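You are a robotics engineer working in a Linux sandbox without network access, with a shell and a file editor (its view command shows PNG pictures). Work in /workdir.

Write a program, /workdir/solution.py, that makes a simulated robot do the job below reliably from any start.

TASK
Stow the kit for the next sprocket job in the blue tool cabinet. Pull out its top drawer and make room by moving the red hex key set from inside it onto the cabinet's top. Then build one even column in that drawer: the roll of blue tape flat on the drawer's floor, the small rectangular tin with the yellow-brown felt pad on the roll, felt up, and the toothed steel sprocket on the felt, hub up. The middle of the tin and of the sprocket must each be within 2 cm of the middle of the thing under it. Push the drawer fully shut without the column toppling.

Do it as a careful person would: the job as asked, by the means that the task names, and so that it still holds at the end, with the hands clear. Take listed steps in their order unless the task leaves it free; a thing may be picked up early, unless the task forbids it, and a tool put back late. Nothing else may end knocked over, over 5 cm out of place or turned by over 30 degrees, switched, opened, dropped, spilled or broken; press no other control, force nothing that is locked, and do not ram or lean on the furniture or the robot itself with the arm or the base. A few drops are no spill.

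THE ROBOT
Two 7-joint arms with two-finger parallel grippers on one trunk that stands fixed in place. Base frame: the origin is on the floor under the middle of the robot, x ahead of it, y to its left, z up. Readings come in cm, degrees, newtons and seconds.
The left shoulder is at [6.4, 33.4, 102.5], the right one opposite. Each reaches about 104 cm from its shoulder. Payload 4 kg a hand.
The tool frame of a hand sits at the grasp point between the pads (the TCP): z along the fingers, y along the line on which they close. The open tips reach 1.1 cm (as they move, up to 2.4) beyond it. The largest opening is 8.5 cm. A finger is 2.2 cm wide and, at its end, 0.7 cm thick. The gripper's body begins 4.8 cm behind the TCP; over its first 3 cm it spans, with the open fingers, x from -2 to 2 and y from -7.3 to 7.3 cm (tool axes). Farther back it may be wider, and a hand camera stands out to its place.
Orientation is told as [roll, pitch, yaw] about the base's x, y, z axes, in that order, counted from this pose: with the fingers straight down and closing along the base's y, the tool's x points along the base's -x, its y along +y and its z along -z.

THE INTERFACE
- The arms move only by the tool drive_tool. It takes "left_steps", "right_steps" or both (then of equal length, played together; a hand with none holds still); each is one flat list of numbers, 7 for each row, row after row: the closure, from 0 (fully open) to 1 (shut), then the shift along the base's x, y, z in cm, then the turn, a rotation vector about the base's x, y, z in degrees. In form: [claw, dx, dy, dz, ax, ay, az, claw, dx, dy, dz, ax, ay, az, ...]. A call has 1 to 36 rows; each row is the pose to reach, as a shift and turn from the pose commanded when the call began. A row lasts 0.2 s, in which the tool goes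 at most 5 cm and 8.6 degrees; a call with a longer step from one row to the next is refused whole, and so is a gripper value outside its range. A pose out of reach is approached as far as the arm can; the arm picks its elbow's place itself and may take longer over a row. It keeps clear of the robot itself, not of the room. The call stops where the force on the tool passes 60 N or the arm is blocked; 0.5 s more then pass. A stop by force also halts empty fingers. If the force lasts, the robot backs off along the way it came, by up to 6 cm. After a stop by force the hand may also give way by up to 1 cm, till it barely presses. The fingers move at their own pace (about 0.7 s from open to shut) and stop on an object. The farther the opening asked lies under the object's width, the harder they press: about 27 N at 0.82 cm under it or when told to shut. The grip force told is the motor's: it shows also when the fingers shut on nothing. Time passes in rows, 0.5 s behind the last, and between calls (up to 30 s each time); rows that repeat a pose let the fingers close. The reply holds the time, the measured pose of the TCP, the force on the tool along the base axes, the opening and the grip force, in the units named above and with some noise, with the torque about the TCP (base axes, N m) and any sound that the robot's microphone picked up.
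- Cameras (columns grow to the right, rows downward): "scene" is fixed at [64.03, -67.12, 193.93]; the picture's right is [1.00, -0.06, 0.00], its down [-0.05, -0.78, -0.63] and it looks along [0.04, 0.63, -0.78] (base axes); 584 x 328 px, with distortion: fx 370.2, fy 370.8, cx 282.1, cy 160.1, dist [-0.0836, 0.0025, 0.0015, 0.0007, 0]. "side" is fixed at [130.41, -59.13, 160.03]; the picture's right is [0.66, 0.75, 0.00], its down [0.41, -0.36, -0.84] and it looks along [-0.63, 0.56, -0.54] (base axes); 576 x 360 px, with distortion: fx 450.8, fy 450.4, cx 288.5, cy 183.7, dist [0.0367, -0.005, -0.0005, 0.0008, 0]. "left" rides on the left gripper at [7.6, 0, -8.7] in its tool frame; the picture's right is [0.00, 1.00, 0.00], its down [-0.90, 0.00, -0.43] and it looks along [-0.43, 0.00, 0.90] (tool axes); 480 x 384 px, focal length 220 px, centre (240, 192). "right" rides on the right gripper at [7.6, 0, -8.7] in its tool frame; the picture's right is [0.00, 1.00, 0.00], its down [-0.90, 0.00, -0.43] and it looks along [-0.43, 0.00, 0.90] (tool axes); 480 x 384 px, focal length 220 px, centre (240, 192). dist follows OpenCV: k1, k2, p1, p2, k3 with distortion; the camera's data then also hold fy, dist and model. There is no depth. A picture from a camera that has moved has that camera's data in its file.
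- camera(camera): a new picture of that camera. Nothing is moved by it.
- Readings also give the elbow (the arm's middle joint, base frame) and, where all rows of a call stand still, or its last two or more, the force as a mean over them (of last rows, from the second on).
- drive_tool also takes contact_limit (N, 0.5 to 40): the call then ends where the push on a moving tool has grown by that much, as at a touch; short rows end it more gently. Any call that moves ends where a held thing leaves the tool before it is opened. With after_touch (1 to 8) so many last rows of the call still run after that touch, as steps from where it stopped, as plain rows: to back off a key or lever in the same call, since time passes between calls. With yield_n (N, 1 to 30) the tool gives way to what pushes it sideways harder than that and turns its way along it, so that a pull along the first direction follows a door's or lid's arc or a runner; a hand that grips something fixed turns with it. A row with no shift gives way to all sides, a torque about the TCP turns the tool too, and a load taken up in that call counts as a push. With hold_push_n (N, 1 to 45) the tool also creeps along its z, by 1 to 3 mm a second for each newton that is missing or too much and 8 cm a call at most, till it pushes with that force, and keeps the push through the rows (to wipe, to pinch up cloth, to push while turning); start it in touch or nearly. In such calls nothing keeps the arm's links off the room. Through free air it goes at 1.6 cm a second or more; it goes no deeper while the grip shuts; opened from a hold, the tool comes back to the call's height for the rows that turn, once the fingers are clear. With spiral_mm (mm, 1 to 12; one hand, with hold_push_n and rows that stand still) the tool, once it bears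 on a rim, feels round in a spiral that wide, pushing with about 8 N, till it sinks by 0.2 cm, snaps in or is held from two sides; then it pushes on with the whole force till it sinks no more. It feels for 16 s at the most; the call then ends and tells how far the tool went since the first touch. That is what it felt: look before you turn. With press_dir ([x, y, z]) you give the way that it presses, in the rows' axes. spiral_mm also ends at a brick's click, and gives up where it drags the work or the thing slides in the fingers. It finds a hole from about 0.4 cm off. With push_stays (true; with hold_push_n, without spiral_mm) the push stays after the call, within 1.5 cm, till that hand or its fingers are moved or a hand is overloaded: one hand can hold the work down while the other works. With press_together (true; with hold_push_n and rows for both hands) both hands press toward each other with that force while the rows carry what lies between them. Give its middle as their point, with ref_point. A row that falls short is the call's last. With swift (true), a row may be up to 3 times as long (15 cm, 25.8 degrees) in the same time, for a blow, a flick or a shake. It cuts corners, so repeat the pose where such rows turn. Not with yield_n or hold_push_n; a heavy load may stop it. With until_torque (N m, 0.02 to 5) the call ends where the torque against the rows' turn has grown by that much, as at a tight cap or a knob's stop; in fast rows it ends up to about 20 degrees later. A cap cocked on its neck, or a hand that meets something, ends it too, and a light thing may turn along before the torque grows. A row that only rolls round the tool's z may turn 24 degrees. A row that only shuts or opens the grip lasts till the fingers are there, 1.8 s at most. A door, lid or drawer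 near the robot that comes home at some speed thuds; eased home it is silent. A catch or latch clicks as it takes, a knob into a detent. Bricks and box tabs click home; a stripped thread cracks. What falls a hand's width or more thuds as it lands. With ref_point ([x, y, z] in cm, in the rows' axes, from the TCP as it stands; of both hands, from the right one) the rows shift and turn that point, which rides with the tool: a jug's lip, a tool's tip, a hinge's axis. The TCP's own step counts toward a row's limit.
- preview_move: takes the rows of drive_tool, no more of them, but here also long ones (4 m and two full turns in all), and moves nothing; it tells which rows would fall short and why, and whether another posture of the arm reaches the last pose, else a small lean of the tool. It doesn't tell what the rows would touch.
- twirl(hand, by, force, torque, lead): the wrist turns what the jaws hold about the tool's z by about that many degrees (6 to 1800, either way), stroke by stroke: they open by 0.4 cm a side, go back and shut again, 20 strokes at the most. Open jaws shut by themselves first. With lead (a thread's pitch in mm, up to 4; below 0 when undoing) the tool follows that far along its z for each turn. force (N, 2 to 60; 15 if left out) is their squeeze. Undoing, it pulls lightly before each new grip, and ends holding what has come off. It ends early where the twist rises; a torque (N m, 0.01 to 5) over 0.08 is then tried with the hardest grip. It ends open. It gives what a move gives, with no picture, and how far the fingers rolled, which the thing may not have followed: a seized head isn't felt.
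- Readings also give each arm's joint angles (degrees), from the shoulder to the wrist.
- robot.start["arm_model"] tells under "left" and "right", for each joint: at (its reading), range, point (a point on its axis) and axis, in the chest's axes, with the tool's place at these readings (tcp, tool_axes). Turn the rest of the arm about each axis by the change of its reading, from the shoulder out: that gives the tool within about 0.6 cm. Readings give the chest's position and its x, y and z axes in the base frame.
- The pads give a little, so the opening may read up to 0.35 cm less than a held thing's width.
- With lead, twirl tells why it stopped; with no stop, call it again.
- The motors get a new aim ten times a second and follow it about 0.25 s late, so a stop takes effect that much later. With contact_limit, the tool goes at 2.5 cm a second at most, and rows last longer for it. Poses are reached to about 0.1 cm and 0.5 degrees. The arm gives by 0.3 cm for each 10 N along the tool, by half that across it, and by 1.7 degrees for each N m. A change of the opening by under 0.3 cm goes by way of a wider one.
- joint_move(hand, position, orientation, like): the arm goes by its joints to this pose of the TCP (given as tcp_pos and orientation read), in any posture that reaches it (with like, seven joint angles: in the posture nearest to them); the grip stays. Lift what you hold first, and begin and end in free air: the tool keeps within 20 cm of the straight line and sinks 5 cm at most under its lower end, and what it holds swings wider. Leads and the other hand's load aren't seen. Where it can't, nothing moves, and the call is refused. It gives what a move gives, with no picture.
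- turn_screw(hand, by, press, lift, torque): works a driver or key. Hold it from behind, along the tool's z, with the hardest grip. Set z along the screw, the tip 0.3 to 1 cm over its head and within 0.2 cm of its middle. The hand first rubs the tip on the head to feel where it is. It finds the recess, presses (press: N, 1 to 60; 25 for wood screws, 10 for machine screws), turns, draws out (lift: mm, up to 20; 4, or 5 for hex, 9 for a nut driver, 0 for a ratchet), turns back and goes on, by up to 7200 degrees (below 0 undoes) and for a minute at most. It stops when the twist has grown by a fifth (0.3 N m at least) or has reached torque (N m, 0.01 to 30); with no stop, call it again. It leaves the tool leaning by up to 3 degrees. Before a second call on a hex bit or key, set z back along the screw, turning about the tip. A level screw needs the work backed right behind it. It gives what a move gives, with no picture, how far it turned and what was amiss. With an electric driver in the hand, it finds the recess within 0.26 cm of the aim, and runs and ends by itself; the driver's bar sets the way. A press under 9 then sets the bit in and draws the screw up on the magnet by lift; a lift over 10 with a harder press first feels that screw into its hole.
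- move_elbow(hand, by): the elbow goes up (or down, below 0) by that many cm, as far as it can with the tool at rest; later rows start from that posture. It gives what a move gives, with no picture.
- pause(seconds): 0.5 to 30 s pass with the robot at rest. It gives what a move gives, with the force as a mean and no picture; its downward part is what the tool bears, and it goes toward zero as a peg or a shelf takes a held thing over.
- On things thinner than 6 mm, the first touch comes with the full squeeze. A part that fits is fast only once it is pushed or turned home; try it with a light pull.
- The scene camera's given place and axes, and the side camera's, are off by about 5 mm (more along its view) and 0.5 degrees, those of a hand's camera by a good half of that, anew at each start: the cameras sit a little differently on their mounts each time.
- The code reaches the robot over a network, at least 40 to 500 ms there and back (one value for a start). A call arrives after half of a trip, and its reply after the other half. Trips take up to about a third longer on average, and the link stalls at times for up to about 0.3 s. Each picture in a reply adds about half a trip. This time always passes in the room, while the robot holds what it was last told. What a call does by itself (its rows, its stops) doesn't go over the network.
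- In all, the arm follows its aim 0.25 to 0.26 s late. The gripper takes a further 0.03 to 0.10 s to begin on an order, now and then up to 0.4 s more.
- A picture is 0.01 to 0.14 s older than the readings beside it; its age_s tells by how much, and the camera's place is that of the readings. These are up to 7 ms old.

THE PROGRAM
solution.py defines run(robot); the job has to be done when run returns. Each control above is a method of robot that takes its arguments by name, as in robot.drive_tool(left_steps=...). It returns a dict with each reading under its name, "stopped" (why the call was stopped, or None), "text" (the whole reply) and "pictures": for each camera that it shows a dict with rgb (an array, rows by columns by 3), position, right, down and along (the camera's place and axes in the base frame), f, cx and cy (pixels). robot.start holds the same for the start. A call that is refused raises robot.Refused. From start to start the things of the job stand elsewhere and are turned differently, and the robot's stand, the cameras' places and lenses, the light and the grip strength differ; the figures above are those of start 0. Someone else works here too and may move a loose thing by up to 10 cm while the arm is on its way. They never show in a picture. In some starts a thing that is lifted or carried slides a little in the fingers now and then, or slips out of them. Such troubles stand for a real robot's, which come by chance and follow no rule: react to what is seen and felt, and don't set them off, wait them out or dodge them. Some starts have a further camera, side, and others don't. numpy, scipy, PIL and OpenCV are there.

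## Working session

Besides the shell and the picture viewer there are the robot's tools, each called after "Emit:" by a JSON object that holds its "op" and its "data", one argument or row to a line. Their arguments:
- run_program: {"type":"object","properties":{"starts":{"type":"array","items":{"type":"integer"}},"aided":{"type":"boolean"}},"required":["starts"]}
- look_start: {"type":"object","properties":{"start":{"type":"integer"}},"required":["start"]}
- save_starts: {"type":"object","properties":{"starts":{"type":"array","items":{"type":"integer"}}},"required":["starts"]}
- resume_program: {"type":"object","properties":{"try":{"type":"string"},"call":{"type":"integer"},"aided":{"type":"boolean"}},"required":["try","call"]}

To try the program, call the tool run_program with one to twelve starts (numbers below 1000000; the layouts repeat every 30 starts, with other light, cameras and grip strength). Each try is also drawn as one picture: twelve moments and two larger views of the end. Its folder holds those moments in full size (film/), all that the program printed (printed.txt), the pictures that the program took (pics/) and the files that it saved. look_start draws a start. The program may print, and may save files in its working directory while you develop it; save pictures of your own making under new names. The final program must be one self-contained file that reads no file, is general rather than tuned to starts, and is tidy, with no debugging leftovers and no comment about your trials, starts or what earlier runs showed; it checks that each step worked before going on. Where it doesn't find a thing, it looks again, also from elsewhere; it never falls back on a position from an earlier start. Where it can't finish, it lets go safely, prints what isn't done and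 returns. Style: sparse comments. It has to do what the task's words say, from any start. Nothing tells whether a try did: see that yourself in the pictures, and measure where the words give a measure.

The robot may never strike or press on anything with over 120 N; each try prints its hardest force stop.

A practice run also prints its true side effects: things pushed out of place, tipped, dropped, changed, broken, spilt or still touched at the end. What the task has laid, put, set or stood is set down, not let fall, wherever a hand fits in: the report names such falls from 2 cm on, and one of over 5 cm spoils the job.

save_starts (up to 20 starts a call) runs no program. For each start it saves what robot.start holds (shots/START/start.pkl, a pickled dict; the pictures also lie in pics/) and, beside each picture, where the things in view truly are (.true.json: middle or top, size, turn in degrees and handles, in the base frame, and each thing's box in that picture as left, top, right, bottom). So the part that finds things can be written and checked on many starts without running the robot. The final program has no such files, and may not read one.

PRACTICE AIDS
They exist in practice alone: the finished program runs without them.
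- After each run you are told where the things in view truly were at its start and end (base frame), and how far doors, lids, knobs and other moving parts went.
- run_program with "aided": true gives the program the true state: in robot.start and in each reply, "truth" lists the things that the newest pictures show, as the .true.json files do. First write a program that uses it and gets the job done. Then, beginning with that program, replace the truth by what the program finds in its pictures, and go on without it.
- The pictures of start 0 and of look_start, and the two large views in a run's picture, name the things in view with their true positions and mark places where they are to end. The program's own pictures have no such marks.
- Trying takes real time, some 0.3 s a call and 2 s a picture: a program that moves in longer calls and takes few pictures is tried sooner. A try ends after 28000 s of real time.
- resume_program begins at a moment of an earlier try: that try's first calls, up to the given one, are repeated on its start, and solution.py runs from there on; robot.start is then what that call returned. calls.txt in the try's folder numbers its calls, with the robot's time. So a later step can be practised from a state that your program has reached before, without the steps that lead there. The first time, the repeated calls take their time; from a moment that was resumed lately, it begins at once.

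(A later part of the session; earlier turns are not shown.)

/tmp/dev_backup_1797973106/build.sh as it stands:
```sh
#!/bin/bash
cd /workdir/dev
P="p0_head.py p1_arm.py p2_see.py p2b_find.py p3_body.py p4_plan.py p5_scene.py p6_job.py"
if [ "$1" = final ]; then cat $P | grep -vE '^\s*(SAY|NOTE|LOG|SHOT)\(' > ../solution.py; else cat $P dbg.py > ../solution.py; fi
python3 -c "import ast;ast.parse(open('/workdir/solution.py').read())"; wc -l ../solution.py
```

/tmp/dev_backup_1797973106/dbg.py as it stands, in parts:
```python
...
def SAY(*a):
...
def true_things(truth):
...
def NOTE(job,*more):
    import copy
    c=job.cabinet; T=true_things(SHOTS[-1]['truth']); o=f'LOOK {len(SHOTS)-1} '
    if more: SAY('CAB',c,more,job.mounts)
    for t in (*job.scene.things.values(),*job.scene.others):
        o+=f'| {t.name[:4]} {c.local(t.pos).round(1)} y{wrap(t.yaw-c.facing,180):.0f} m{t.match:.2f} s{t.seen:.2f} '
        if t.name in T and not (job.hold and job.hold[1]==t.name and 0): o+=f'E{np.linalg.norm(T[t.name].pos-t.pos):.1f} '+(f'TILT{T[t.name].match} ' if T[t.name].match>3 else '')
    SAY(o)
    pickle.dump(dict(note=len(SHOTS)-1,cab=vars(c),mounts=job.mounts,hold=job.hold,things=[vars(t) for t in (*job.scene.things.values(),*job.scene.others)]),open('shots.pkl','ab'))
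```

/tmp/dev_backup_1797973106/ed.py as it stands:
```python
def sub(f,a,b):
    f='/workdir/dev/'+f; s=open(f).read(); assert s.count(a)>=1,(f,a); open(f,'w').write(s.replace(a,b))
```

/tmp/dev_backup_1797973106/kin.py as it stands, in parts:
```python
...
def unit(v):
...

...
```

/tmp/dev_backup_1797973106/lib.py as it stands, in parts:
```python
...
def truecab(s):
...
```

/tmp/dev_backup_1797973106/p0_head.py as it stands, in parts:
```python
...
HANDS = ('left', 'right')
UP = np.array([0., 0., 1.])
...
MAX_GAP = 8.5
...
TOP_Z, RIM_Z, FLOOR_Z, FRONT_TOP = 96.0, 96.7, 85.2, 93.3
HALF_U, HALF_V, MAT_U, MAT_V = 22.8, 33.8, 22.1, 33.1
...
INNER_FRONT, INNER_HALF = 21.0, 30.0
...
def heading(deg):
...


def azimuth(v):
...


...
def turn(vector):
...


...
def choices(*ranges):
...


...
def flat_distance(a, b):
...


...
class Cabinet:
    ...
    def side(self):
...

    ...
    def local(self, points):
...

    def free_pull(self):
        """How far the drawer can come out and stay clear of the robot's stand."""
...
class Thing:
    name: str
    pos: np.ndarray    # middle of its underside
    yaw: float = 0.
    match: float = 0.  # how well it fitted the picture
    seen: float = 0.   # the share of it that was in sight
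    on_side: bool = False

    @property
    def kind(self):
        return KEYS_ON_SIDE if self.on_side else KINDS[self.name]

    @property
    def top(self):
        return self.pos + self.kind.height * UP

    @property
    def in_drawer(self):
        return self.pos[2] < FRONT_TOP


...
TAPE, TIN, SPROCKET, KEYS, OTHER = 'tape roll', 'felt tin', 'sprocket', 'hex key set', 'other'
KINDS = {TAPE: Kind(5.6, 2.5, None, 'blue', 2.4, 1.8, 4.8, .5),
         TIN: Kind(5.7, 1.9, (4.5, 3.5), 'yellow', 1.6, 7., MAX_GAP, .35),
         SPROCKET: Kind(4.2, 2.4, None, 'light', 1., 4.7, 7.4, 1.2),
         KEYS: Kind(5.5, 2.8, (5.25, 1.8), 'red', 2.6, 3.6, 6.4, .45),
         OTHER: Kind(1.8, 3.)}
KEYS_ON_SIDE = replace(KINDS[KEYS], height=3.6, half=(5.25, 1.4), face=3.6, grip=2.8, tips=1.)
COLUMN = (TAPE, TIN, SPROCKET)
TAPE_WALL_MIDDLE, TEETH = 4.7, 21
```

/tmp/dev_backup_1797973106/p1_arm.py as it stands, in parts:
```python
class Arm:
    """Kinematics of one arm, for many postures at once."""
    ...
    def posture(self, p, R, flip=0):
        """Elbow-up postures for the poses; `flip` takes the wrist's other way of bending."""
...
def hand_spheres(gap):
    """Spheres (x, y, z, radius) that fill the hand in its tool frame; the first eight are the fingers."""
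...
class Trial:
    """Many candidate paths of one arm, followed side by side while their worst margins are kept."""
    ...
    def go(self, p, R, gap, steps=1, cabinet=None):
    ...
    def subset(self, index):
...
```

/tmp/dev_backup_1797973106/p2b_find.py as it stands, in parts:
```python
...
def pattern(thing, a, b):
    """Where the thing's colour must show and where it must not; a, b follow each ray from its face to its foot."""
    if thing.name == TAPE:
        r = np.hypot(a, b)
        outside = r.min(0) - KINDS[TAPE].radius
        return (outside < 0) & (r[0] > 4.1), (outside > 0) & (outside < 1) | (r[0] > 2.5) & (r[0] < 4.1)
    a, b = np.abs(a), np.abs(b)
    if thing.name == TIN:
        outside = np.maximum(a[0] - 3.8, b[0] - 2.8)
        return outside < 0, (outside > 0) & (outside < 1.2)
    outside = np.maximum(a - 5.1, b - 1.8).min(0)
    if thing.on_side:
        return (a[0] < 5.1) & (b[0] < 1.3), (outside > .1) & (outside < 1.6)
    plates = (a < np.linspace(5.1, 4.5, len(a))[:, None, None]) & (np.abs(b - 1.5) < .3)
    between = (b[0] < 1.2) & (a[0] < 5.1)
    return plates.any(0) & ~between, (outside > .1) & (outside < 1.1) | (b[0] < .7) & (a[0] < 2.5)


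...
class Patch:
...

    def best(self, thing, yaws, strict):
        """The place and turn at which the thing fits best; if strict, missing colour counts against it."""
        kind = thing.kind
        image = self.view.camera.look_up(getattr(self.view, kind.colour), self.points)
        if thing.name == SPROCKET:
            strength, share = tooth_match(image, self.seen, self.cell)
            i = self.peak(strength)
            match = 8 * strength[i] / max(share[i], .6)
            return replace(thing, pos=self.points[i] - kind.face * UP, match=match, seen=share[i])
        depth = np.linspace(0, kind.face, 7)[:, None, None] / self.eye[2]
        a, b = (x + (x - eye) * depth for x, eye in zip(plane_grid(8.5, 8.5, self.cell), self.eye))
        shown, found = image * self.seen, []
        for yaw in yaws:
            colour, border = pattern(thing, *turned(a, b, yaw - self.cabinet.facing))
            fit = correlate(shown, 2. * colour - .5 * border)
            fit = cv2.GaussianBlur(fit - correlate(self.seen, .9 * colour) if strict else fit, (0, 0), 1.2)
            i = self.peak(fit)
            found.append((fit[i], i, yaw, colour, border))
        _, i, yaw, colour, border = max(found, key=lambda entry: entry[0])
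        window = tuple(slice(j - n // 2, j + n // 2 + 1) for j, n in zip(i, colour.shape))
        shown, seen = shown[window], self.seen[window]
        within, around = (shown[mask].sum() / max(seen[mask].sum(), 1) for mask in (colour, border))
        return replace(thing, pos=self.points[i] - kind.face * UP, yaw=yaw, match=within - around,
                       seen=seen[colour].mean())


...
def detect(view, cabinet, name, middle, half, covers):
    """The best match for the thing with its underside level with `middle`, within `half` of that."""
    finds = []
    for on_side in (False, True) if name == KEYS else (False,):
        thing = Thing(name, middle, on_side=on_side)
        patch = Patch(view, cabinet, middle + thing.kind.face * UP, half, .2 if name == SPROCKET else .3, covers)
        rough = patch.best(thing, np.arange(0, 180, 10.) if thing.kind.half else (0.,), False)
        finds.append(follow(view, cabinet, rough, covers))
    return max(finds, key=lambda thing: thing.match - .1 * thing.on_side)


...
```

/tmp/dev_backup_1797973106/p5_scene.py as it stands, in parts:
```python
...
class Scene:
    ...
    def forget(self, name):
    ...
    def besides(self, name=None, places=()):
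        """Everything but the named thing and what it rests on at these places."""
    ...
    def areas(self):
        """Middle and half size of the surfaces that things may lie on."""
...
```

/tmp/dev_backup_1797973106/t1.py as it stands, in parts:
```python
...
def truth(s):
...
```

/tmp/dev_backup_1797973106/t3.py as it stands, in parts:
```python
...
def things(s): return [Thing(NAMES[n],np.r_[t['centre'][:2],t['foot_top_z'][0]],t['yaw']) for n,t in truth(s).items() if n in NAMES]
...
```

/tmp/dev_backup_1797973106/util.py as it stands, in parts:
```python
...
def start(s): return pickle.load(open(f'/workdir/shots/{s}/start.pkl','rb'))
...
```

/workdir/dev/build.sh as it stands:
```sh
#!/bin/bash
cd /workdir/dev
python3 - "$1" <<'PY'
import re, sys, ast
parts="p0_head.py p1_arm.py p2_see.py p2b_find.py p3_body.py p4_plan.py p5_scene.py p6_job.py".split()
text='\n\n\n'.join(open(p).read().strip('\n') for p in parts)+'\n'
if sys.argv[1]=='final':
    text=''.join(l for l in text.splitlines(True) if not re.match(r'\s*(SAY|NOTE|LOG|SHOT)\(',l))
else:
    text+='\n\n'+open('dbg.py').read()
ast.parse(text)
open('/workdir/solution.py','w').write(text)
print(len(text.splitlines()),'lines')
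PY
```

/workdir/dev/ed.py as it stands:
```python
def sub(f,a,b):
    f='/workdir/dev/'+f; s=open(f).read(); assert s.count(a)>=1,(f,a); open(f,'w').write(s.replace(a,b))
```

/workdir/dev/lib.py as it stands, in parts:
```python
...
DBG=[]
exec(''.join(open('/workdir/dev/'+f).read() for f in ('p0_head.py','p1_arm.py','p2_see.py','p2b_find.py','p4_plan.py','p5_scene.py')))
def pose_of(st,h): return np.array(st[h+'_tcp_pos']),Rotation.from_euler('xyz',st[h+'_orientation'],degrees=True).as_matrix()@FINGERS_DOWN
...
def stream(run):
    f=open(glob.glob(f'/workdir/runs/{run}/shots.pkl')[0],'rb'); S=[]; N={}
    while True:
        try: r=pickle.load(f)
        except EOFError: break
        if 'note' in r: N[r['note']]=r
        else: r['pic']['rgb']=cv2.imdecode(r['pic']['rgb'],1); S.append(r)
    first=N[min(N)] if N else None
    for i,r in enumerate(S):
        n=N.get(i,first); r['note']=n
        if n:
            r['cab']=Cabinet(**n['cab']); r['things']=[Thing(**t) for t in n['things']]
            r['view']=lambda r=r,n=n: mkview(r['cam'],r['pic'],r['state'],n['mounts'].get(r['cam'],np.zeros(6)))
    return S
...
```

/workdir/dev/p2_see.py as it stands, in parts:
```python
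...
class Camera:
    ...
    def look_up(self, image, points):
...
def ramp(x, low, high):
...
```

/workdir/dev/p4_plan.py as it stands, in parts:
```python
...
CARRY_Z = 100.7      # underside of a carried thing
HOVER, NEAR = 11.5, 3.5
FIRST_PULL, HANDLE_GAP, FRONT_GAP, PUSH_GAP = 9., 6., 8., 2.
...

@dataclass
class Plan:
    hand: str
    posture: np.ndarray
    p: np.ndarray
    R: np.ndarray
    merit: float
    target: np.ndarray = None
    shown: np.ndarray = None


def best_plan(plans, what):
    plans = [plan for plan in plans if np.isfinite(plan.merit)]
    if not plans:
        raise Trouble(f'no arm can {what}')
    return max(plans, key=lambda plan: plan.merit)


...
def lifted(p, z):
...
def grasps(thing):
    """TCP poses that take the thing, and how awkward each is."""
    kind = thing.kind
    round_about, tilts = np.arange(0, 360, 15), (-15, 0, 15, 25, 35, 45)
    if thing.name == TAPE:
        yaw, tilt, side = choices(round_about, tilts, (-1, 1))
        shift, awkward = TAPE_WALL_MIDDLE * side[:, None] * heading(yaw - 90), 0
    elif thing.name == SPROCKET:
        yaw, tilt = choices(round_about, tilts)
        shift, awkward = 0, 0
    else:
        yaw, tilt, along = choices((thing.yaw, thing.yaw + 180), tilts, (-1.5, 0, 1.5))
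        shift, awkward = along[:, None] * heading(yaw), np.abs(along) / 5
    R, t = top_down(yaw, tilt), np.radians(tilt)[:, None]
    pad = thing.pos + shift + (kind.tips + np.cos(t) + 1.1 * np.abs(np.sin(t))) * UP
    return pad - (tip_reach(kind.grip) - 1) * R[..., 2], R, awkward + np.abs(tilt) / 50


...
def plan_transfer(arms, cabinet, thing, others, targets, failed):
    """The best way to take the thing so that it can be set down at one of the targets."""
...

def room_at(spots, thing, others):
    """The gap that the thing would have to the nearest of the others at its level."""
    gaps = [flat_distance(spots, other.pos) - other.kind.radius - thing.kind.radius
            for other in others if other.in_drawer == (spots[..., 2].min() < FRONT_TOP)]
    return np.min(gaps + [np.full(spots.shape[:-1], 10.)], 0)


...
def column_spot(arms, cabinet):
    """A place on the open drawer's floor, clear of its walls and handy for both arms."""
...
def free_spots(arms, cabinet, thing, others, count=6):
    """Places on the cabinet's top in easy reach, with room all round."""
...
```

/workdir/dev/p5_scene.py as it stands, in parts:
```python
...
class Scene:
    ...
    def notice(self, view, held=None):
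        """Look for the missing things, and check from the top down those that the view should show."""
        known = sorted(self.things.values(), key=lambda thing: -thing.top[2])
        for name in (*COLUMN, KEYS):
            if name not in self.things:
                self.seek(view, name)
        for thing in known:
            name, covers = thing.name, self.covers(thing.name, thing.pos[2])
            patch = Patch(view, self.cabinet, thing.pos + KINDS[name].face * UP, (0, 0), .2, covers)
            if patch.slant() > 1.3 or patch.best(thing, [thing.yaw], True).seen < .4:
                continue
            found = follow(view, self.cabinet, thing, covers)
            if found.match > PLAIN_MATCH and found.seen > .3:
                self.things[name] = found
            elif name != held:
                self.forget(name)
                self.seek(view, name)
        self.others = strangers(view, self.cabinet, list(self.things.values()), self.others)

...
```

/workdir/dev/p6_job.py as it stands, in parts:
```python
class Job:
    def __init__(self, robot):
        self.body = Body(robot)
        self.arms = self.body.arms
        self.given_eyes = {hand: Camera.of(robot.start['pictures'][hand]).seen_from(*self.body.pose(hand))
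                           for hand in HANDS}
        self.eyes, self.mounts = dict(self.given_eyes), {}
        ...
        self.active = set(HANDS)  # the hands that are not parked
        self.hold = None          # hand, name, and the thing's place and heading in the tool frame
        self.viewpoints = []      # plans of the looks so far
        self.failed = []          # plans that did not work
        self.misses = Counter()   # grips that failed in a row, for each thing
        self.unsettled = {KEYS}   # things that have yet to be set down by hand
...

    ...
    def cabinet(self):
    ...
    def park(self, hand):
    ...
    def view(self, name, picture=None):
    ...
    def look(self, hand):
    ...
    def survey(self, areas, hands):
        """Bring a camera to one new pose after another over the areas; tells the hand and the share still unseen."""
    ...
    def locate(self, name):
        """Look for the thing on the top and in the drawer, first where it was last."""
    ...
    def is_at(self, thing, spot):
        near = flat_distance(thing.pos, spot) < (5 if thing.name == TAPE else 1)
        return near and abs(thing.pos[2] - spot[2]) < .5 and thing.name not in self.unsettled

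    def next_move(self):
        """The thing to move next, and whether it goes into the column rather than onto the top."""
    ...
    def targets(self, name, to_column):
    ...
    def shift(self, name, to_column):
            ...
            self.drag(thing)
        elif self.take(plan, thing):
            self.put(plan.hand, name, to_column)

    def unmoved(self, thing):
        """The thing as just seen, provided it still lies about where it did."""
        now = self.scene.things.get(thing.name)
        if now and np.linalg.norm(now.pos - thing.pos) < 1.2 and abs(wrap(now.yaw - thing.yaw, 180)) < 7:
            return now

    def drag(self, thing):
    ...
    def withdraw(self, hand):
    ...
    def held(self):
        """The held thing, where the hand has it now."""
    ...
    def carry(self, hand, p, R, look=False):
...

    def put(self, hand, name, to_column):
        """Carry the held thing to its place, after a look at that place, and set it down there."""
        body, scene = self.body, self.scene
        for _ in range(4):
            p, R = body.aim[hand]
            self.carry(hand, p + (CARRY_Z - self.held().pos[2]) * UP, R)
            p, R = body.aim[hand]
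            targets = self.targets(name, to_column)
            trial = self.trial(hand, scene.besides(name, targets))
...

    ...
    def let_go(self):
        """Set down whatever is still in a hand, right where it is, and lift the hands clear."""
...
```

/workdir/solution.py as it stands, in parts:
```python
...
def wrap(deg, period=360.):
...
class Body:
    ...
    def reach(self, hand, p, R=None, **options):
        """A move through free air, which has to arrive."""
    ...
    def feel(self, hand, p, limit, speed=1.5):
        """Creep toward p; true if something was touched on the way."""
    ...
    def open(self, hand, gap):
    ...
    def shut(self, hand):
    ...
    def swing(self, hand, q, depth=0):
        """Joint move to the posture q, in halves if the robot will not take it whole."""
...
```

```bash
cd /workdir/dev && mkdir -p v2 && cp p*.py dbg.py v2/ && cat > /tmp/e1.py <<'EOF'
import sys; sys.path.insert(0,'/workdir/dev')
from ed import sub
sub('p0_head.py', """    pos: np.ndarray    # middle of its underside
    yaw: float = 0.
    match: float = 0.  # how well it fitted the picture
    seen: float = 0.   # the share of it that was in sight
    on_side: bool = False

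    @property
    def kind(self):
        return KEYS_ON_SIDE if self.on_side else KINDS[self.name]
""", """    pos: np.ndarray      # middle of its underside
    yaw: float = 0.
    match: float = 0.    # how well it fitted the picture
    seen: float = 0.     # the share of it that was in sight
    upset: bool = False  # the key set on its side, the tin or the sprocket upside down

    @property
    def kind(self):
        return (UPSET if self.upset else KINDS)[self.name]

    @property
    def overturned(self):
        return self.upset and self.name in COLUMN
""")
sub('p0_head.py', """KEYS_ON_SIDE = replace(KINDS[KEYS], height=3.6, half=(5.25, 1.4), face=3.6, grip=2.8, tips=1.)
""", """UPSET = {TIN: replace(KINDS[TIN], colour='light', face=1.9),
         SPROCKET: replace(KINDS[SPROCKET], face=2.4, grip=7.7, gap=MAX_GAP),
         KEYS: replace(KINDS[KEYS], height=3.6, half=(5.25, 1.4), face=3.6, grip=2.8, tips=1.)}
""")
sub('p2b_find.py', """        outside = np.maximum(a[0] - 3.8, b[0] - 2.8)
        return outside < 0, (outside > 0) & (outside < 1.2)
""", """        half = thing.kind.half if thing.upset else FELT_HALF
        outside = np.maximum(a - half[0], b - half[1])
        border = outside.min(0) if thing.upset else outside[0]
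        return outside[0] < 0, (border > 0) & (outside[0] < 1.2 + outside[0] - border)
""")
sub('p2b_find.py', """(border > 0) & (outside[0] < 1.2 + outside[0] - border)""", """(border > 0) & (border < 1.2)""")
sub('p0_head.py', "TAPE_WALL_MIDDLE, TEETH = 4.7, 21", "TAPE_WALL_MIDDLE, FELT_HALF, TEETH = 4.7, (3.8, 2.8), 21")
sub('p2b_find.py', "    if thing.on_side:\n", "    if thing.upset:\n")
sub('p2b_find.py', """        depth = np.linspace(0, kind.face, 7)""", """        if thing.overturned:
            image = self.bare_metal(image)
        depth = np.linspace(0, kind.face, 7)""")
sub('p2b_find.py', """    def best(self, thing, yaws, strict):""", """    def bare_metal(self, light):
        \"\"\"Where the patch is colourless and much lighter than the surface round about.\"\"\"
        coloured = self.view.camera.look_up(np.maximum(self.view.yellow, self.view.blue), self.points)
        ground = np.median(light[self.seen > .99]) if self.seen.max() > .99 else 0.
        return ramp(light - ground, .2, .45) * (1 - coloured)

    def best(self, thing, yaws, strict):""")
sub('p2b_find.py', """    for on_side in (False, True) if name == KEYS else (False,):
        thing = Thing(name, middle, on_side=on_side)""", """    for upset in (False, True) if name in (KEYS, TIN) else (False,):
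        thing = Thing(name, middle, upset=upset)""")
sub('p2b_find.py', "thing.match - .1 * thing.on_side", "thing.match - .1 * thing.upset")

sub('p4_plan.py', """        yaw, tilt, along = choices((thing.yaw, thing.yaw + 180), tilts, (-1.5, 0, 1.5))
""", """        places = (-2, 2) if thing.overturned else (-1.5, 0, 1.5)
        yaw, tilt, along = choices((thing.yaw, thing.yaw + 180), tilts, places)
""")
sub('p4_plan.py', """def room_at(spots, thing, others):""", '''def hand_gap(first, second):
    """Least distance between two hands, each given by TCP poses and an opening."""
    (a, ra), (b, rb) = ((p[..., None, :] + spheres[:, :3] @ np.swapaxes(R, -1, -2), spheres[:, 3])
                        for p, R, gap in (first, second) for spheres in [hand_spheres(gap)])
    return (np.linalg.norm(a[..., :, None, :] - b[..., None, :, :], axis=-1) - ra[:, None] - rb).min((-1, -2))


def meeting(p, R, thing, middle, toward):
    """Poses of a hand that has the thing at `middle` by the grip p, R and lays it over `toward` the other hand:
    laid over, backed off, upright at a distance, and upright with the thing at carrying height."""
    laid = turn(90 * np.cross(toward, UP))
    offset = p - thing.pos - thing.kind.height / 2 * UP
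    at, low = middle + (laid @ offset[..., None])[..., 0], middle + offset
    low[..., 2] = CARRY_Z + (p - thing.pos)[..., 2]
    return (at, laid @ R), (at - 7 * (laid @ R)[..., 2], laid @ R), (middle - 20 * toward + 4 * UP, R), (low, R)


def plan_hand_over(arms, giver, trial, thing, p, R, spots):
    """Two hands facing each other over one of the spots, so that the second gets the thing by its other side."""
    taker, = set(HANDS) - {giver}
    spot, way, spin = choices(range(len(spots)), (-30, 0, 30), np.arange(-150, 181, 30))
    middle, spun = lifted(spots[spot.astype(int)], MEETING_Z), turn(spin[:, None] * UP)
    toward = heading(azimuth(middle) + way + 90 * np.sign(arms[taker].shoulder[1]))
    give = meeting(thing.pos + spun @ (p - thing.pos), spun @ R, thing, middle, toward)
    trial = trial.subset(np.zeros(len(spin), int))
    for i in (2, 0, 1, 2, 0, 3):
        trial.go(*give[i], MAX_GAP, 3)
    worth = trial.merit() - np.abs(spin) / 500 - flat_distance(middle + 20 * toward, arms[taker].shoulder) / 40
    plans = []
    for j in [j for j in np.argsort(-worth)[:12] if np.isfinite(worth[j])]:
        righted = replace(thing, upset=not thing.upset, yaw=2 * azimuth(toward[j]) - thing.yaw - spin[j])
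        p, R, awkward = grasps(righted)
        take = meeting(p, R, righted, np.tile(middle[j], (len(p), 1)), -toward[j])
        other = Trial(arms[taker], arms[taker].posture(*take[2]), trial.cabinet, trial.things)
        for i in (2, 1, 0, 3):
            other.go(*take[i], righted.kind.gap, 3)
        apart = hand_gap((give[0][0][j], give[0][1][j], MAX_GAP), (*take[0], righted.kind.gap))
        merit = np.where(apart > .3, worth[j] + other.merit() - 2 * awkward + np.minimum(apart, 1), -np.inf)
        i = np.argmax(merit)
        poses = {giver: [(p[j], R[j]) for p, R in give], taker: [(p[i], R[i]) for p, R in take]}
        hold = (righted.pos - p[i]) @ R[i], heading(righted.yaw) @ R[i]
        plans.append(HandOver(taker, other.first[i], poses, hold, merit[i]))
    return best_plan(plans, f'turn the {thing.name} over')


def room_at(spots, thing, others):''')
sub('p4_plan.py', """def best_plan(plans, what):""", """@dataclass
class HandOver:
    taker: str
    posture: np.ndarray
    poses: dict
    hold: tuple
    merit: float


def best_plan(plans, what):""")
sub('p4_plan.py', """HOVER, NEAR =""", """MEETING_Z = 110.     # middle of a thing that is passed from hand to hand
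HOVER, NEAR =""")
EOF
python3 /tmp/e1.py; cat > t20.py <<'EOF'
from lib import *
rng=np.random.default_rng(int(sys.argv[1]))
res=Counter()
for s in range(int(sys.argv[1]),30,int(sys.argv[2])):
    st=start(s); arms={h:Arm(st,h) for h in HANDS}; c=truecab(s); c.pulled=c.free_pull()
    T=true_things(list(truth(s).values())); T.pop(KEYS,None)
    line=f'{s}: '
    for name in (TIN,SPROCKET):
      for rep in range(2):
        col=column_spot(arms,c)
        while True:
            pos=c.at(rng.uniform(HALF_U+6,c.pulled+INNER_FRONT-6),rng.uniform(-22,22),FLOOR_Z)
            if flat_distance(pos,col)>13: break
        th=Thing(name,pos,rng.uniform(0,180) if name==TIN else 0.,upset=True)
        others=[Thing(TAPE,col)]+[t for t in T.values() if t.name in ((SPROCKET,OTHER) if name==TIN else (OTHER,))]
        others.append(Thing(KEYS,free_spots(arms,c,Thing(KEYS,pos),others)[0]))
        t0=time.process_time()
        try:
            spots=free_spots(arms,c,th,others,12)
            pl=plan_transfer(arms,c,th,others,spots[:6],[])
        except Trouble: line+='nograsp | '; res['nograsp']+=1; continue
        up=(CARRY_Z-pos[2])*UP
        tr=Trial(arms[pl.hand],[pl.posture],c,others).go(pl.p,pl.R,th.kind.gap,3).go(pl.p+up,pl.R,th.kind.gap,2)
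        t0=time.process_time()
        try:
            h=plan_hand_over(arms,pl.hand,Trial(arms[pl.hand],tr.q,c,others),replace(th,pos=pos+up),pl.p+up,pl.R,spots)
            line+=f'{name[:4]} {pl.hand[0]} tilt{np.degrees(np.arccos(-pl.R[2,2])):.0f}/{np.degrees(np.arccos(-h.poses[h.taker][3][1][2,2])):.0f} m{h.merit:.1f} {time.process_time()-t0:.0f}s | '; res['ok']+=1
        except Trouble: line+=f'{name[:4]} {pl.hand[0]} tilt{np.degrees(np.arccos(-pl.R[2,2])):.0f} FAIL | '; res['fail']+=1
    print(line,flush=True)
print(res)
EOF
nproc; for k in 0 1 2; do OMP_NUM_THREADS=1 OPENBLAS_NUM_THREADS=1 python3 t20.py $k 3 > /tmp/t20_$k.txt 2>&1 & done; wait; cat /tmp/t20_?.txt
```

```text
2
0: nograsp | felt l tilt15/25 m1.8 1s | spro l tilt35/15 m2.6 3s | spro l tilt15/15 m2.0 2s | 
3: felt r tilt0/35 m0.8 1s | felt r tilt0/25 m1.3 2s | spro r tilt0/15 m2.2 2s | spro r tilt0/15 m2.2 2s | 
6: felt r tilt25/0 m3.4 1s | felt l tilt0/25 m1.7 1s | spro l tilt0/25 m1.9 2s | spro l tilt15/25 m2.0 2s | 
9: felt l tilt15 FAIL | felt l tilt15/15 m2.1 1s | spro r tilt25/15 m2.7 2s | nograsp | 
12: felt r tilt0/25 m2.0 1s | felt r tilt0/25 m1.5 1s | spro r tilt0/15 m2.2 2s | spro r tilt0/15 m2.3 2s | 
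15: felt l tilt35/0 m3.5 1s | felt r tilt0/25 m2.0 1s | spro r tilt0 FAIL | spro r tilt0/15 m2.4 2s | 
18: felt r tilt0/25 m1.3 1s | felt r tilt0 FAIL | spro r tilt15/25 m1.9 2s | spro r tilt15/25 m1.6 2s | 
21: felt r tilt0 FAIL | felt r tilt0/25 m0.7 1s | spro r tilt0/25 m1.8 2s | spro r tilt0/15 m2.4 3s | 
24: felt r tilt0/25 m2.0 1s | felt r tilt15/25 m0.6 1s | spro r tilt15/25 m1.2 2s | spro r tilt15/25 m1.5 2s | 
27: felt r tilt0/15 m1.5 1s | felt r tilt0/25 m1.8 2s | spro r tilt15/15 m2.4 3s | spro r tilt0/25 m1.6 3s | 
Counter({'ok': 34, 'fail': 4, 'nograsp': 2})
1: felt r tilt0/35 m0.9 1s | felt r tilt0/35 m0.4 1s | spro r tilt15/25 m2.2 2s | spro r tilt0/15 m2.4 3s | 
4: felt r tilt0/15 m2.3 2s | felt r tilt0/15 m2.1 1s | spro r tilt0/25 m1.6 2s | spro r tilt0/15 m2.8 3s | 
7: felt r tilt25/25 m1.9 1s | felt r tilt45/35 m1.4 1s | spro r tilt15/25 m2.3 2s | spro r tilt0/15 m2.3 2s | 
10: felt l tilt35/0 m3.1 1s | felt r tilt0/25 m0.8 1s | spro r tilt0/15 m2.3 2s | spro r tilt15/25 m2.3 2s | 
13: felt r tilt0/15 m2.1 1s | felt r tilt0/15 m2.4 1s | spro r tilt15/15 m2.6 2s | spro r tilt0/15 m2.1 2s | 
16: felt r tilt0 FAIL | felt r tilt0 FAIL | spro r tilt0/25 m1.7 2s | spro r tilt0 FAIL | 
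19: felt r tilt0/25 m0.8 1s | felt r tilt0 FAIL | spro r tilt0/15 m2.8 3s | spro r tilt0/15 m2.8 3s | 
22: felt r tilt0 FAIL | felt r tilt0/15 m1.7 2s | spro r tilt0/15 m2.4 3s | spro r tilt0/15 m2.3 3s | 
25: felt r tilt0/25 m1.8 1s | felt r tilt0/35 m0.1 1s | spro r tilt0/25 m1.7 3s | spro r tilt0/15 m2.4 3s | 
28: nograsp | felt r tilt15/25 m1.5 1s | spro r tilt15/25 m2.0 3s | spro r tilt0/25 m1.9 2s | 
Counter({'ok': 34, 'fail': 5, 'nograsp': 1})
2: felt r tilt0/35 m0.1 1s | felt r tilt0/35 m0.4 1s | spro r tilt15/25 m2.0 3s | spro r tilt15/25 m2.0 2s | 
5: felt r tilt0/15 m1.5 1s | felt r tilt0 FAIL | spro r tilt0/15 m2.4 3s | spro r tilt0/15 m2.3 2s | 
8: felt l tilt35/0 m3.1 0s | felt r tilt0/25 m1.0 1s | spro r tilt0/25 m1.9 2s | spro r tilt0 FAIL | 
11: felt r tilt0/35 m0.3 1s | felt r tilt15/35 m0.8 1s | spro r tilt0/15 m2.6 2s | spro r tilt0/25 m1.8 2s | 
14: felt r tilt0/25 m1.2 1s | felt r tilt0 FAIL | spro r tilt0/45 m0.4 2s | spro r tilt0/45 m-0.3 2s | 
17: felt r tilt15 FAIL | felt r tilt0/15 m1.4 1s | spro r tilt0/25 m1.5 2s | spro r tilt0/25 m1.5 2s | 
20: felt r tilt0/25 m1.6 1s | felt r tilt0/25 m1.9 1s | spro r tilt0/35 m0.7 1s | spro r tilt25/25 m2.1 2s | 
23: felt r tilt0/25 m1.5 1s | felt r tilt0/35 m0.3 1s | spro r tilt0/15 m2.5 2s | spro r tilt15/15 m2.9 3s | 
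26: felt r tilt0/25 m1.3 1s | felt r tilt0/25 m1.0 1s | spro r tilt0/15 m2.6 3s | spro r tilt0/15 m2.2 3s | 
29: felt l tilt0/0 m2.6 1s | felt l tilt0/0 m2.4 2s | spro l tilt0/0 m3.1 3s | spro l tilt0/0 m3.2 4s | 
Counter({'ok': 36, 'fail': 4})
```

```bash
cd /workdir/dev && cat > /tmp/e2.py <<'EOF'
import sys; sys.path.insert(0,'/workdir/dev')
from ed import sub
sub('p4_plan.py', '''def plan_hand_over(arms, giver, trial, thing, p, R, spots):
    """Two hands facing each other over one of the spots, so that the second gets the thing by its other side."""
    taker, = set(HANDS) - {giver}
''', '''def plan_hand_over(arms, giver, trial, thing, p, R):
    """Two hands facing each other over the cabinet, so that the second gets the thing by its other side."""
    taker, = set(HANDS) - {giver}
    spots = np.linspace(column_spot(arms, trial.cabinet), trial.cabinet.centre, 5)
''')
sub('p4_plan.py', "(-30, 0, 30), np.arange(-150, 181, 30))", "(-40, -20, 0, 20, 40), np.arange(-150, 181, 30))")
sub('p4_plan.py', """    worth = trial.merit() - np.abs(spin) / 500 - flat_distance(middle + 20 * toward, arms[taker].shoulder) / 40
    plans = []
    for j in [j for j in np.argsort(-worth)[:12] if np.isfinite(worth[j])]:""", """    worth = trial.merit() - np.abs(spin) / 500
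    handy = worth + unit(arms[taker].shoulder - middle)[:, None] @ toward[..., None]
    plans = []
    for j in [j for j in np.argsort(-handy)[:20] if np.isfinite(worth[j])]:""")
sub('p4_plan.py', "handy = worth + unit(arms[taker].shoulder - middle)[:, None] @ toward[..., None]", "handy = worth + 2 * np.sum(unit(arms[taker].shoulder - middle) * toward, 1)")
sub('t20.py', "pl.p+up,pl.R,spots)", "pl.p+up,pl.R)")
sub('t20.py', " m{h.merit:.1f} ", " u{c.local(h.poses[h.taker][0][0])[0]:.0f} m{h.merit:.1f} ")
EOF
python3 /tmp/e2.py; for k in 0 1; do OMP_NUM_THREADS=1 OPENBLAS_NUM_THREADS=1 python3 t20.py $k 2 > /tmp/t20_$k.txt 2>&1 & done; wait; cat /tmp/t20_[01].txt
```

```text
0: nograsp | felt l tilt15/0 u32 m4.2 2s | spro l tilt35/0 u33 m4.6 4s | spro l tilt15/0 u42 m4.5 3s | 
2: felt l tilt45/0 u12 m4.3 1s | felt r tilt0/0 u43 m4.2 1s | spro r tilt0/0 u42 m4.7 4s | spro r tilt0/0 u32 m4.9 4s | 
4: felt r tilt0/0 u21 m3.7 2s | felt r tilt0/15 u30 m3.7 2s | spro r tilt15/0 u21 m4.3 3s | spro r tilt0/15 u31 m4.1 3s | 
6: felt l tilt0/0 u31 m4.1 2s | felt l tilt0/0 u42 m4.2 2s | spro l tilt15/0 u32 m4.9 3s | spro l tilt0/0 u32 m4.7 3s | 
8: felt r tilt0/0 u42 m4.0 1s | felt r tilt0/0 u41 m3.7 2s | spro r tilt0/0 u42 m4.5 4s | spro r tilt0/0 u42 m4.6 3s | 
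10: felt r tilt0/0 u22 m3.6 1s | felt r tilt0/0 u22 m3.6 2s | spro r tilt0/0 u42 m4.4 3s | spro r tilt0/0 u32 m4.5 3s | 
12: felt r tilt0/0 u32 m3.7 2s | felt r tilt15/0 u21 m3.5 2s | spro r tilt15/0 u32 m4.4 3s | spro r tilt15/0 u32 m4.4 3s | 
14: felt r tilt0/0 u32 m4.2 1s | felt r tilt15/0 u42 m4.4 1s | spro r tilt0/0 u42 m4.7 4s | spro r tilt15/0 u42 m4.9 4s | 
16: felt r tilt0/0 u42 m4.3 2s | felt r tilt0/0 u32 m4.2 2s | spro r tilt0/0 u42 m4.7 4s | spro r tilt0/0 u42 m4.8 4s | 
18: felt r tilt0/0 u32 m3.8 2s | nograsp | spro r tilt0/0 u42 m4.3 4s | spro r tilt15/0 u32 m4.9 4s | 
20: felt r tilt15/0 u31 m4.4 2s | felt r tilt0/0 u22 m3.6 2s | spro r tilt0/0 u22 m4.6 4s | spro r tilt15/0 u22 m4.6 4s | 
22: felt r tilt0/0 u41 m3.7 1s | felt r tilt0/0 u31 m3.9 2s | spro r tilt15/0 u22 m4.6 3s | spro r tilt0/0 u32 m4.3 4s | 
24: felt r tilt0/0 u31 m3.8 2s | felt r tilt0/0 u32 m3.9 2s | spro r tilt0/0 u22 m4.3 4s | spro r tilt0/0 u42 m4.2 4s | 
26: felt r tilt15/15 u31 m3.4 2s | felt r tilt0/0 u30 m4.0 2s | spro r tilt0/0 u21 m4.8 4s | spro r tilt0/0 u31 m4.5 3s | 
28: felt r tilt0/0 u42 m4.1 2s | felt r tilt0/0 u32 m3.9 2s | spro r tilt0/0 u42 m4.7 3s | spro r tilt0/0 u32 m4.8 3s | 
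Counter({'ok': 58, 'nograsp': 2})
1: felt r tilt0/0 u32 m3.9 1s | felt r tilt0/0 u42 m3.7 2s | spro r tilt15/0 u22 m4.4 3s | spro r tilt0/0 u42 m4.3 3s | 
3: felt r tilt0/0 u32 m4.0 2s | felt r tilt0/0 u31 m4.0 2s | spro r tilt0/0 u32 m4.5 3s | spro r tilt0/0 u32 m4.3 5s | 
5: felt r tilt15/0 u21 m3.7 2s | felt r tilt0/0 u42 m3.8 1s | spro r tilt0/0 u32 m4.5 4s | spro r tilt0/0 u42 m4.3 3s | 
7: felt r tilt25/0 u21 m4.5 2s | felt r tilt0/0 u41 m3.7 1s | spro r tilt25/0 u22 m4.7 3s | spro r tilt0/0 u32 m4.5 3s | 
9: felt l tilt15/0 u31 m4.4 2s | felt l tilt15/0 u31 m4.4 1s | spro r tilt15/0 u21 m4.7 3s | spro r tilt25/0 u21 m4.9 3s | 
11: felt r tilt0/15 u31 m3.5 1s | felt r tilt0/0 u20 m4.0 1s | spro r tilt0/0 u21 m4.8 3s | spro r tilt0/0 u31 m4.3 3s | 
13: felt r tilt0/0 u21 m4.2 1s | felt r tilt0/0 u29 m3.8 1s | spro r tilt0/0 u31 m4.3 3s | spro r tilt0/0 u21 m4.5 3s | 
15: felt r tilt15/0 u21 m4.3 2s | felt r tilt0/0 u31 m3.9 1s | spro r tilt0/0 u42 m4.4 4s | spro r tilt0/0 u42 m4.4 3s | 
17: felt r tilt0/0 u42 m3.6 2s | nograsp | spro r tilt0/0 u32 m4.4 3s | spro r tilt0/0 u42 m4.3 4s | 
19: nograsp | felt r tilt0/0 u30 m3.9 1s | spro r tilt0/0 u21 m4.6 3s | spro r tilt15/0 u31 m4.9 4s | 
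21: felt r tilt0/0 u21 m3.9 2s | felt r tilt0/0 u31 m4.0 2s | spro r tilt0/0 u22 m4.3 4s | spro r tilt0/0 u32 m4.5 4s | 
23: nograsp | felt r tilt0/15 u40 m2.9 2s | spro r tilt0/0 u31 m4.3 4s | spro r tilt25/0 u21 m4.5 4s | 
25: felt r tilt0/0 u21 m3.9 2s | felt r tilt0/0 u31 m4.0 2s | spro r tilt15/0 u32 m4.8 4s | spro r tilt0/0 u42 m4.3 4s | 
27: felt r tilt15/15 u32 m4.2 2s | felt r tilt0/0 u31 m3.8 2s | spro r tilt0/0 u42 m4.3 4s | spro r tilt15/0 u22 m4.6 4s | 
29: felt l tilt0/0 u29 m4.1 2s | felt l tilt0/0 u30 m4.3 2s | spro l tilt0/0 u29 m4.8 3s | spro l tilt0/0 u29 m4.7 3s | 
Counter({'ok': 57, 'nograsp': 3})
```

```bash
cd /workdir/dev && cat > /tmp/e3.py <<'EOF'
import sys,re; sys.path.insert(0,'/workdir/dev')
from ed import sub
s=open('p4_plan.py').read()
a,b=s.index('def meeting('),s.index('def room_at(')
s=s[:a]+'''def meeting(p, R, thing, middle, toward):
    """Poses of a hand that has the thing at `middle` by the grip p, R and lays it over `toward` the other hand."""
    laid = turn(90 * np.cross(toward, UP))
    offset = p - thing.pos - thing.kind.height / 2 * UP
    at, level = middle + (laid @ offset[..., None])[..., 0], middle + offset
    level[..., 2] = CARRY_Z + (p - thing.pos)[..., 2]
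    return dict(meet=(at, laid @ R), back=(at - 7 * (laid @ R)[..., 2], laid @ R),
                away=(middle - 20 * toward + 4 * UP, R), level=(level, R))


def plan_hand_over(arms, giver, trial, thing, p, R):
    """Two hands facing each other over the cabinet, so that the second gets the thing by its other side."""
    taker, = set(HANDS) - {giver}
    spots = np.linspace(column_spot(arms, trial.cabinet), trial.cabinet.centre, 5)
    spot, way, spin = choices(range(len(spots)), (-40, -20, 0, 20, 40), np.arange(-150, 181, 30))
    middle, spun = lifted(spots[spot.astype(int)], MEETING_Z), turn(spin[:, None] * UP)
    toward = heading(azimuth(middle) + way + 90 * np.sign(arms[taker].shoulder[1]))
    give = meeting(thing.pos + spun @ (p - thing.pos), spun @ R, thing, middle, toward)
    trial = trial.subset(np.zeros(len(spin), int))
    for pose in ('meet', 'back', 'away', 'meet', 'level'):
        trial.go(*give[pose], MAX_GAP, 4)
    worth = trial.merit() - np.abs(spin) / 500
    handy = worth + 2 * np.sum(unit(arms[taker].shoulder - middle) * toward, 1)
    plans = []
    for j in [j for j in np.argsort(-handy)[:20] if np.isfinite(worth[j])]:
        flipped = replace(thing, upset=not thing.upset, yaw=2 * azimuth(toward[j]) - thing.yaw - spin[j])
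        p, R, awkward = grasps(flipped)
        take = meeting(p, R, flipped, middle[j], -toward[j])
        other = Trial(arms[taker], arms[taker].posture(*take['away']), trial.cabinet, trial.things)
        for pose in ('away', 'back', 'meet', 'level'):
            other.go(*take[pose], flipped.kind.gap, 3)
        apart = hand_gap((*(x[j] for x in give['meet']), MAX_GAP), (*take['meet'], flipped.kind.gap))
        merit = np.where(apart > .3, worth[j] + other.merit() - 2 * awkward + np.minimum(apart, 1), -np.inf)
        i = np.argmax(merit)
        poses = {hand: {pose: (ps[k], Rs[k]) for pose, (ps, Rs) in all_poses.items()}
                 for hand, all_poses, k in ((giver, give, j), (taker, take, i))}
        hold = (flipped.pos - p[i]) @ R[i], heading(flipped.yaw) @ R[i]
        plans.append(HandOver(taker, other.first[i], poses, hold, merit[i]))
    return best_plan(plans, f'turn the {thing.name} over')


'''+s[b:]
s=s.replace("""    laid = turn(90 * np.cross(toward, UP))
    offset = p - thing.pos - thing.kind.height / 2 * UP
""","""    laid, middle = turn(90 * np.cross(toward, UP)), np.broadcast_to(middle, p.shape)
    offset = p - thing.pos - thing.kind.height / 2 * UP
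""")
open('p4_plan.py','w').write(s)

sub('p6_job.py', """        elif self.take(plan, thing):
            self.put(plan.hand, name, to_column)
""", """        elif self.take(plan, thing):
            if thing.overturned:
                self.turn_over()
            self.put(to_column and not self.held().overturned)
""")
sub('p6_job.py', """        if now and np.linalg.norm(now.pos - thing.pos) < 1.2 and abs(wrap(now.yaw - thing.yaw, 180)) < 7:
            return now
""", """        if now and now.upset == thing.upset:
            if np.linalg.norm(now.pos - thing.pos) < 1.2 and abs(wrap(now.yaw - thing.yaw, 180)) < 7:
                return now
""")
sub('p6_job.py', '''    def put(self, hand, name, to_column):
        """Carry the held thing to its place, after a look at that place, and set it down there."""
        body, scene = self.body, self.scene
        for _ in range(4):
            p, R = body.aim[hand]
            self.carry(hand, p + (CARRY_Z - self.held().pos[2]) * UP, R)
            p, R = body.aim[hand]
''', '''    def lift(self, hand):
        p, R = self.body.aim[hand]
        self.carry(hand, p + (CARRY_Z - self.held().pos[2]) * UP, R)
        return self.body.aim[hand]

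    def turn_over(self):
        """Pass the held thing to the other hand, which takes it by its far side."""
        body, (keeper, name) = self.body, self.hold[:2]
        p, R = self.lift(keeper)
        plan = plan_hand_over(self.arms, keeper, self.trial(keeper, self.scene.besides(name)), self.held(), p, R)
        SAY('HAND OVER', plan.taker, plan.merit)
        other, flipped = plan.taker, replace(self.held(), upset=not self.held().upset)
        self.carry(keeper, *plan.poses[keeper]['meet'])
        self.active.add(other)
        body.swing(other, plan.posture)
        body.open(other, flipped.kind.gap)
        body.reach(other, *plan.poses[other]['back'])
        touched = body.feel(other, plan.poses[other]['meet'][0], 4, speed=2)
        if not touched and abs(body.shut(other) - flipped.kind.grip) < .7:
            keeper, other = other, keeper
            self.hold, self.scene.things[name] = (keeper, name, *plan.hold), flipped
        else:
            print(f'Trying again: the {name} was not passed on.')
        body.open(other, MAX_GAP)
        for pose in ('back', 'away'):
            body.reach(other, *plan.poses[other][pose], speed=10)
        self.park(other)
        self.carry(keeper, *plan.poses[keeper]['level'])

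    def put(self, to_column):
        """Carry the held thing to its place, after a look at that place, and set it down there."""
        body, scene, (hand, name) = self.body, self.scene, self.hold[:2]
        for _ in range(4):
            p, R = self.lift(hand)
''')
sub('p6_job.py', """        self.hold = None
        body.open(hand, KINDS[name].gap)
        self.withdraw(hand)
        return True""", """        self.hold = None
        body.open(hand, self.scene.things[name].kind.gap)
        self.withdraw(hand)
        return True""")
sub('p6_job.py', """            self.hold = None
            self.scene.forget(name)
            body.open(hand, KINDS[name].gap)
""", """            body.open(hand, self.held().kind.gap)
            self.hold = None
            self.scene.forget(name)
""")
sub('p6_job.py', """        return near and abs(thing.pos[2] - spot[2]) < .5 and thing.name not in self.unsettled""",
"""        return near and abs(thing.pos[2] - spot[2]) < .5 and not thing.upset and thing.name not in self.unsettled""")
sub('p5_scene.py', "thing.pos + KINDS[name].face * UP, (0, 0)", "thing.pos + thing.kind.face * UP, (0, 0)")
sub('dbg.py', "o+=f'| {t.name[:4]} ", "o+=f'| {t.name[:4]}{\"!\"*t.upset} ")
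sub('lib.py', "r['things']=[Thing(**t) for t in n['things']]", "r['things']=[Thing(**{k.replace('on_side','upset'):v for k,v in t.items()}) for t in n['things']]")
EOF
python3 /tmp/e3.py; cat > dbg_flip.py <<'EOF'

_rng=np.random.default_rng()
_arrange=Job.arrange; _grasps=grasps; _flipped=[]
def _wide(thing):
    if thing.name==TIN and not thing.upset: return _grasps(replace(thing,upset=True))
    return _grasps(thing)
def _flip_first(self):
    global grasps
    if not _flipped:
        _flipped.append(1)
        for _ in range(6):
            if self.next_move()[0]!=KEYS: break
            if KEYS not in self.scene.things: self.locate(KEYS); continue
            try: self.shift(KEYS,False)
            except Trouble: self.let_go()
        for name in FLIP:
            for _ in range(4):
                if name not in self.scene.things: break
                thing=self.scene.things[name]
                if thing.upset: break
                try:
                    grasps=_wide
                    plan=plan_transfer(self.arms,self.cabinet,thing,self.scene.besides(name,[thing.pos]),self.targets(name,False),[])
                    grasps=_grasps
                    if self.take(plan,thing):
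                        self.turn_over()
                        if _rng.random()<IN_DRAWER:
                            c=self.cabinet; col=column_spot(self.arms,c)
                            spots=c.at(_rng.uniform(HALF_U+8,c.pulled+INNER_FRONT-7,40),_rng.uniform(-22,22,40),FLOOR_Z)
                            spots=spots[(flat_distance(spots,col)>13)&(room_at(spots,thing,self.scene.besides(name))>3)][:5]
                            self.targets=lambda *a: spots
                        self.put(False)
                except Trouble as e:
                    SAY('TROUBLE',e); self.let_go()
                grasps=_grasps; self.__dict__.pop('targets',None)
            SAY('FLIPPED',name,self.scene.things.get(name))
        if TOUR:
            for area in self.scene.areas():
                for hand,_ in self.survey([area],[HANDS]*2): self.look(hand)
        for name in FORGET: self.scene.forget(name); self.unsettled.add(name)
    _arrange(self)
Job.arrange=_flip_first
FLIP,FORGET,IN_DRAWER,TOUR=(TIN,SPROCKET),(TIN,),.6,True
EOF
cp ../solution.py /tmp/solution_final_v2.py; ./build.sh; cat dbg_flip.py >> ../solution.py; cat lg.py
```

```text
1651 lines
import sys,re,glob
# compact view of a run's log
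for pat in sys.argv[1:]:
  for f in sorted(glob.glob(f'/workdir/runs/{pat}/log.txt')):
    print('==',f.split('/')[-2]); out=[]; prev={}
    for l in open(f):
        l=l.rstrip()
        if l.startswith('LOOK'):
            parts=l.split('| '); new={}; o=''
            for p in parts[1:]:
                k=p[:4]; k+=str(sum(x.startswith(k) for x in new)) if k=='othe' else ''
                pos=[float(x) for x in re.search(r'\[(.*?)\]',p).group(1).split()]; new[k]=pos
                e=re.search(r'E([\d.]+)',p); m=float(re.search(r' m(-?[\d.]+)',p).group(1)); held=pos[2] not in (96,85.2,87.7,89.6)
                if k not in prev and not held: o+=f' +{k}{pos}m{m}'
                elif k in prev and pos[2]==prev[k][2] and not held and max(abs(a-b) for a,b in zip(pos,prev[k]))>1 and not(pos[2]<90 and abs(pos[1]-prev[k][1])<.2): o+=f' ~{k}{prev[k]}>{pos}'
                if e and float(e.group(1))>.55 and m>0: o+=f' {k}:E{e.group(1)}'
                if 'TILT' in p: o+=f' {k}:'+re.search(r'TILT\S+',p).group(0)
                if 0<m<.5 and k[:4]!='othe' and p!=prev.get('txt'+k): o+=f' {k}:m{m}'
                new['txt'+k]=p
            o+=''.join(f' -{k}' for k in prev if k not in new and k[:3]!='txt'); prev=new
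            if o: out.append(f'L{parts[0][5:].strip()}{o};')
        elif l.startswith('  '):
            if 'STOP' in l and 'as much as was asked' not in l: out.append('\n   '+l[:60]+l[l.index('STOP'):][:170]+'\n')
            elif 'heard' in l: out.append('<'+re.search(r'heard.*',l).group(0)[:25]+'>')
        elif l.startswith('MOVE'): out.append('\n '+l[5:])
        elif l.startswith('DRAG'): out.append('DRAG')
        elif l.startswith(('CAB','       ')): pass
        elif l.startswith('SET'): out.append('SET'+('' if 'True' in l else '!NO')+re.sub(r'.*\s(\S+?)\s*\]',r' \1',l))
        else: out.append(l[:150])
    print(' '.join(out))
```

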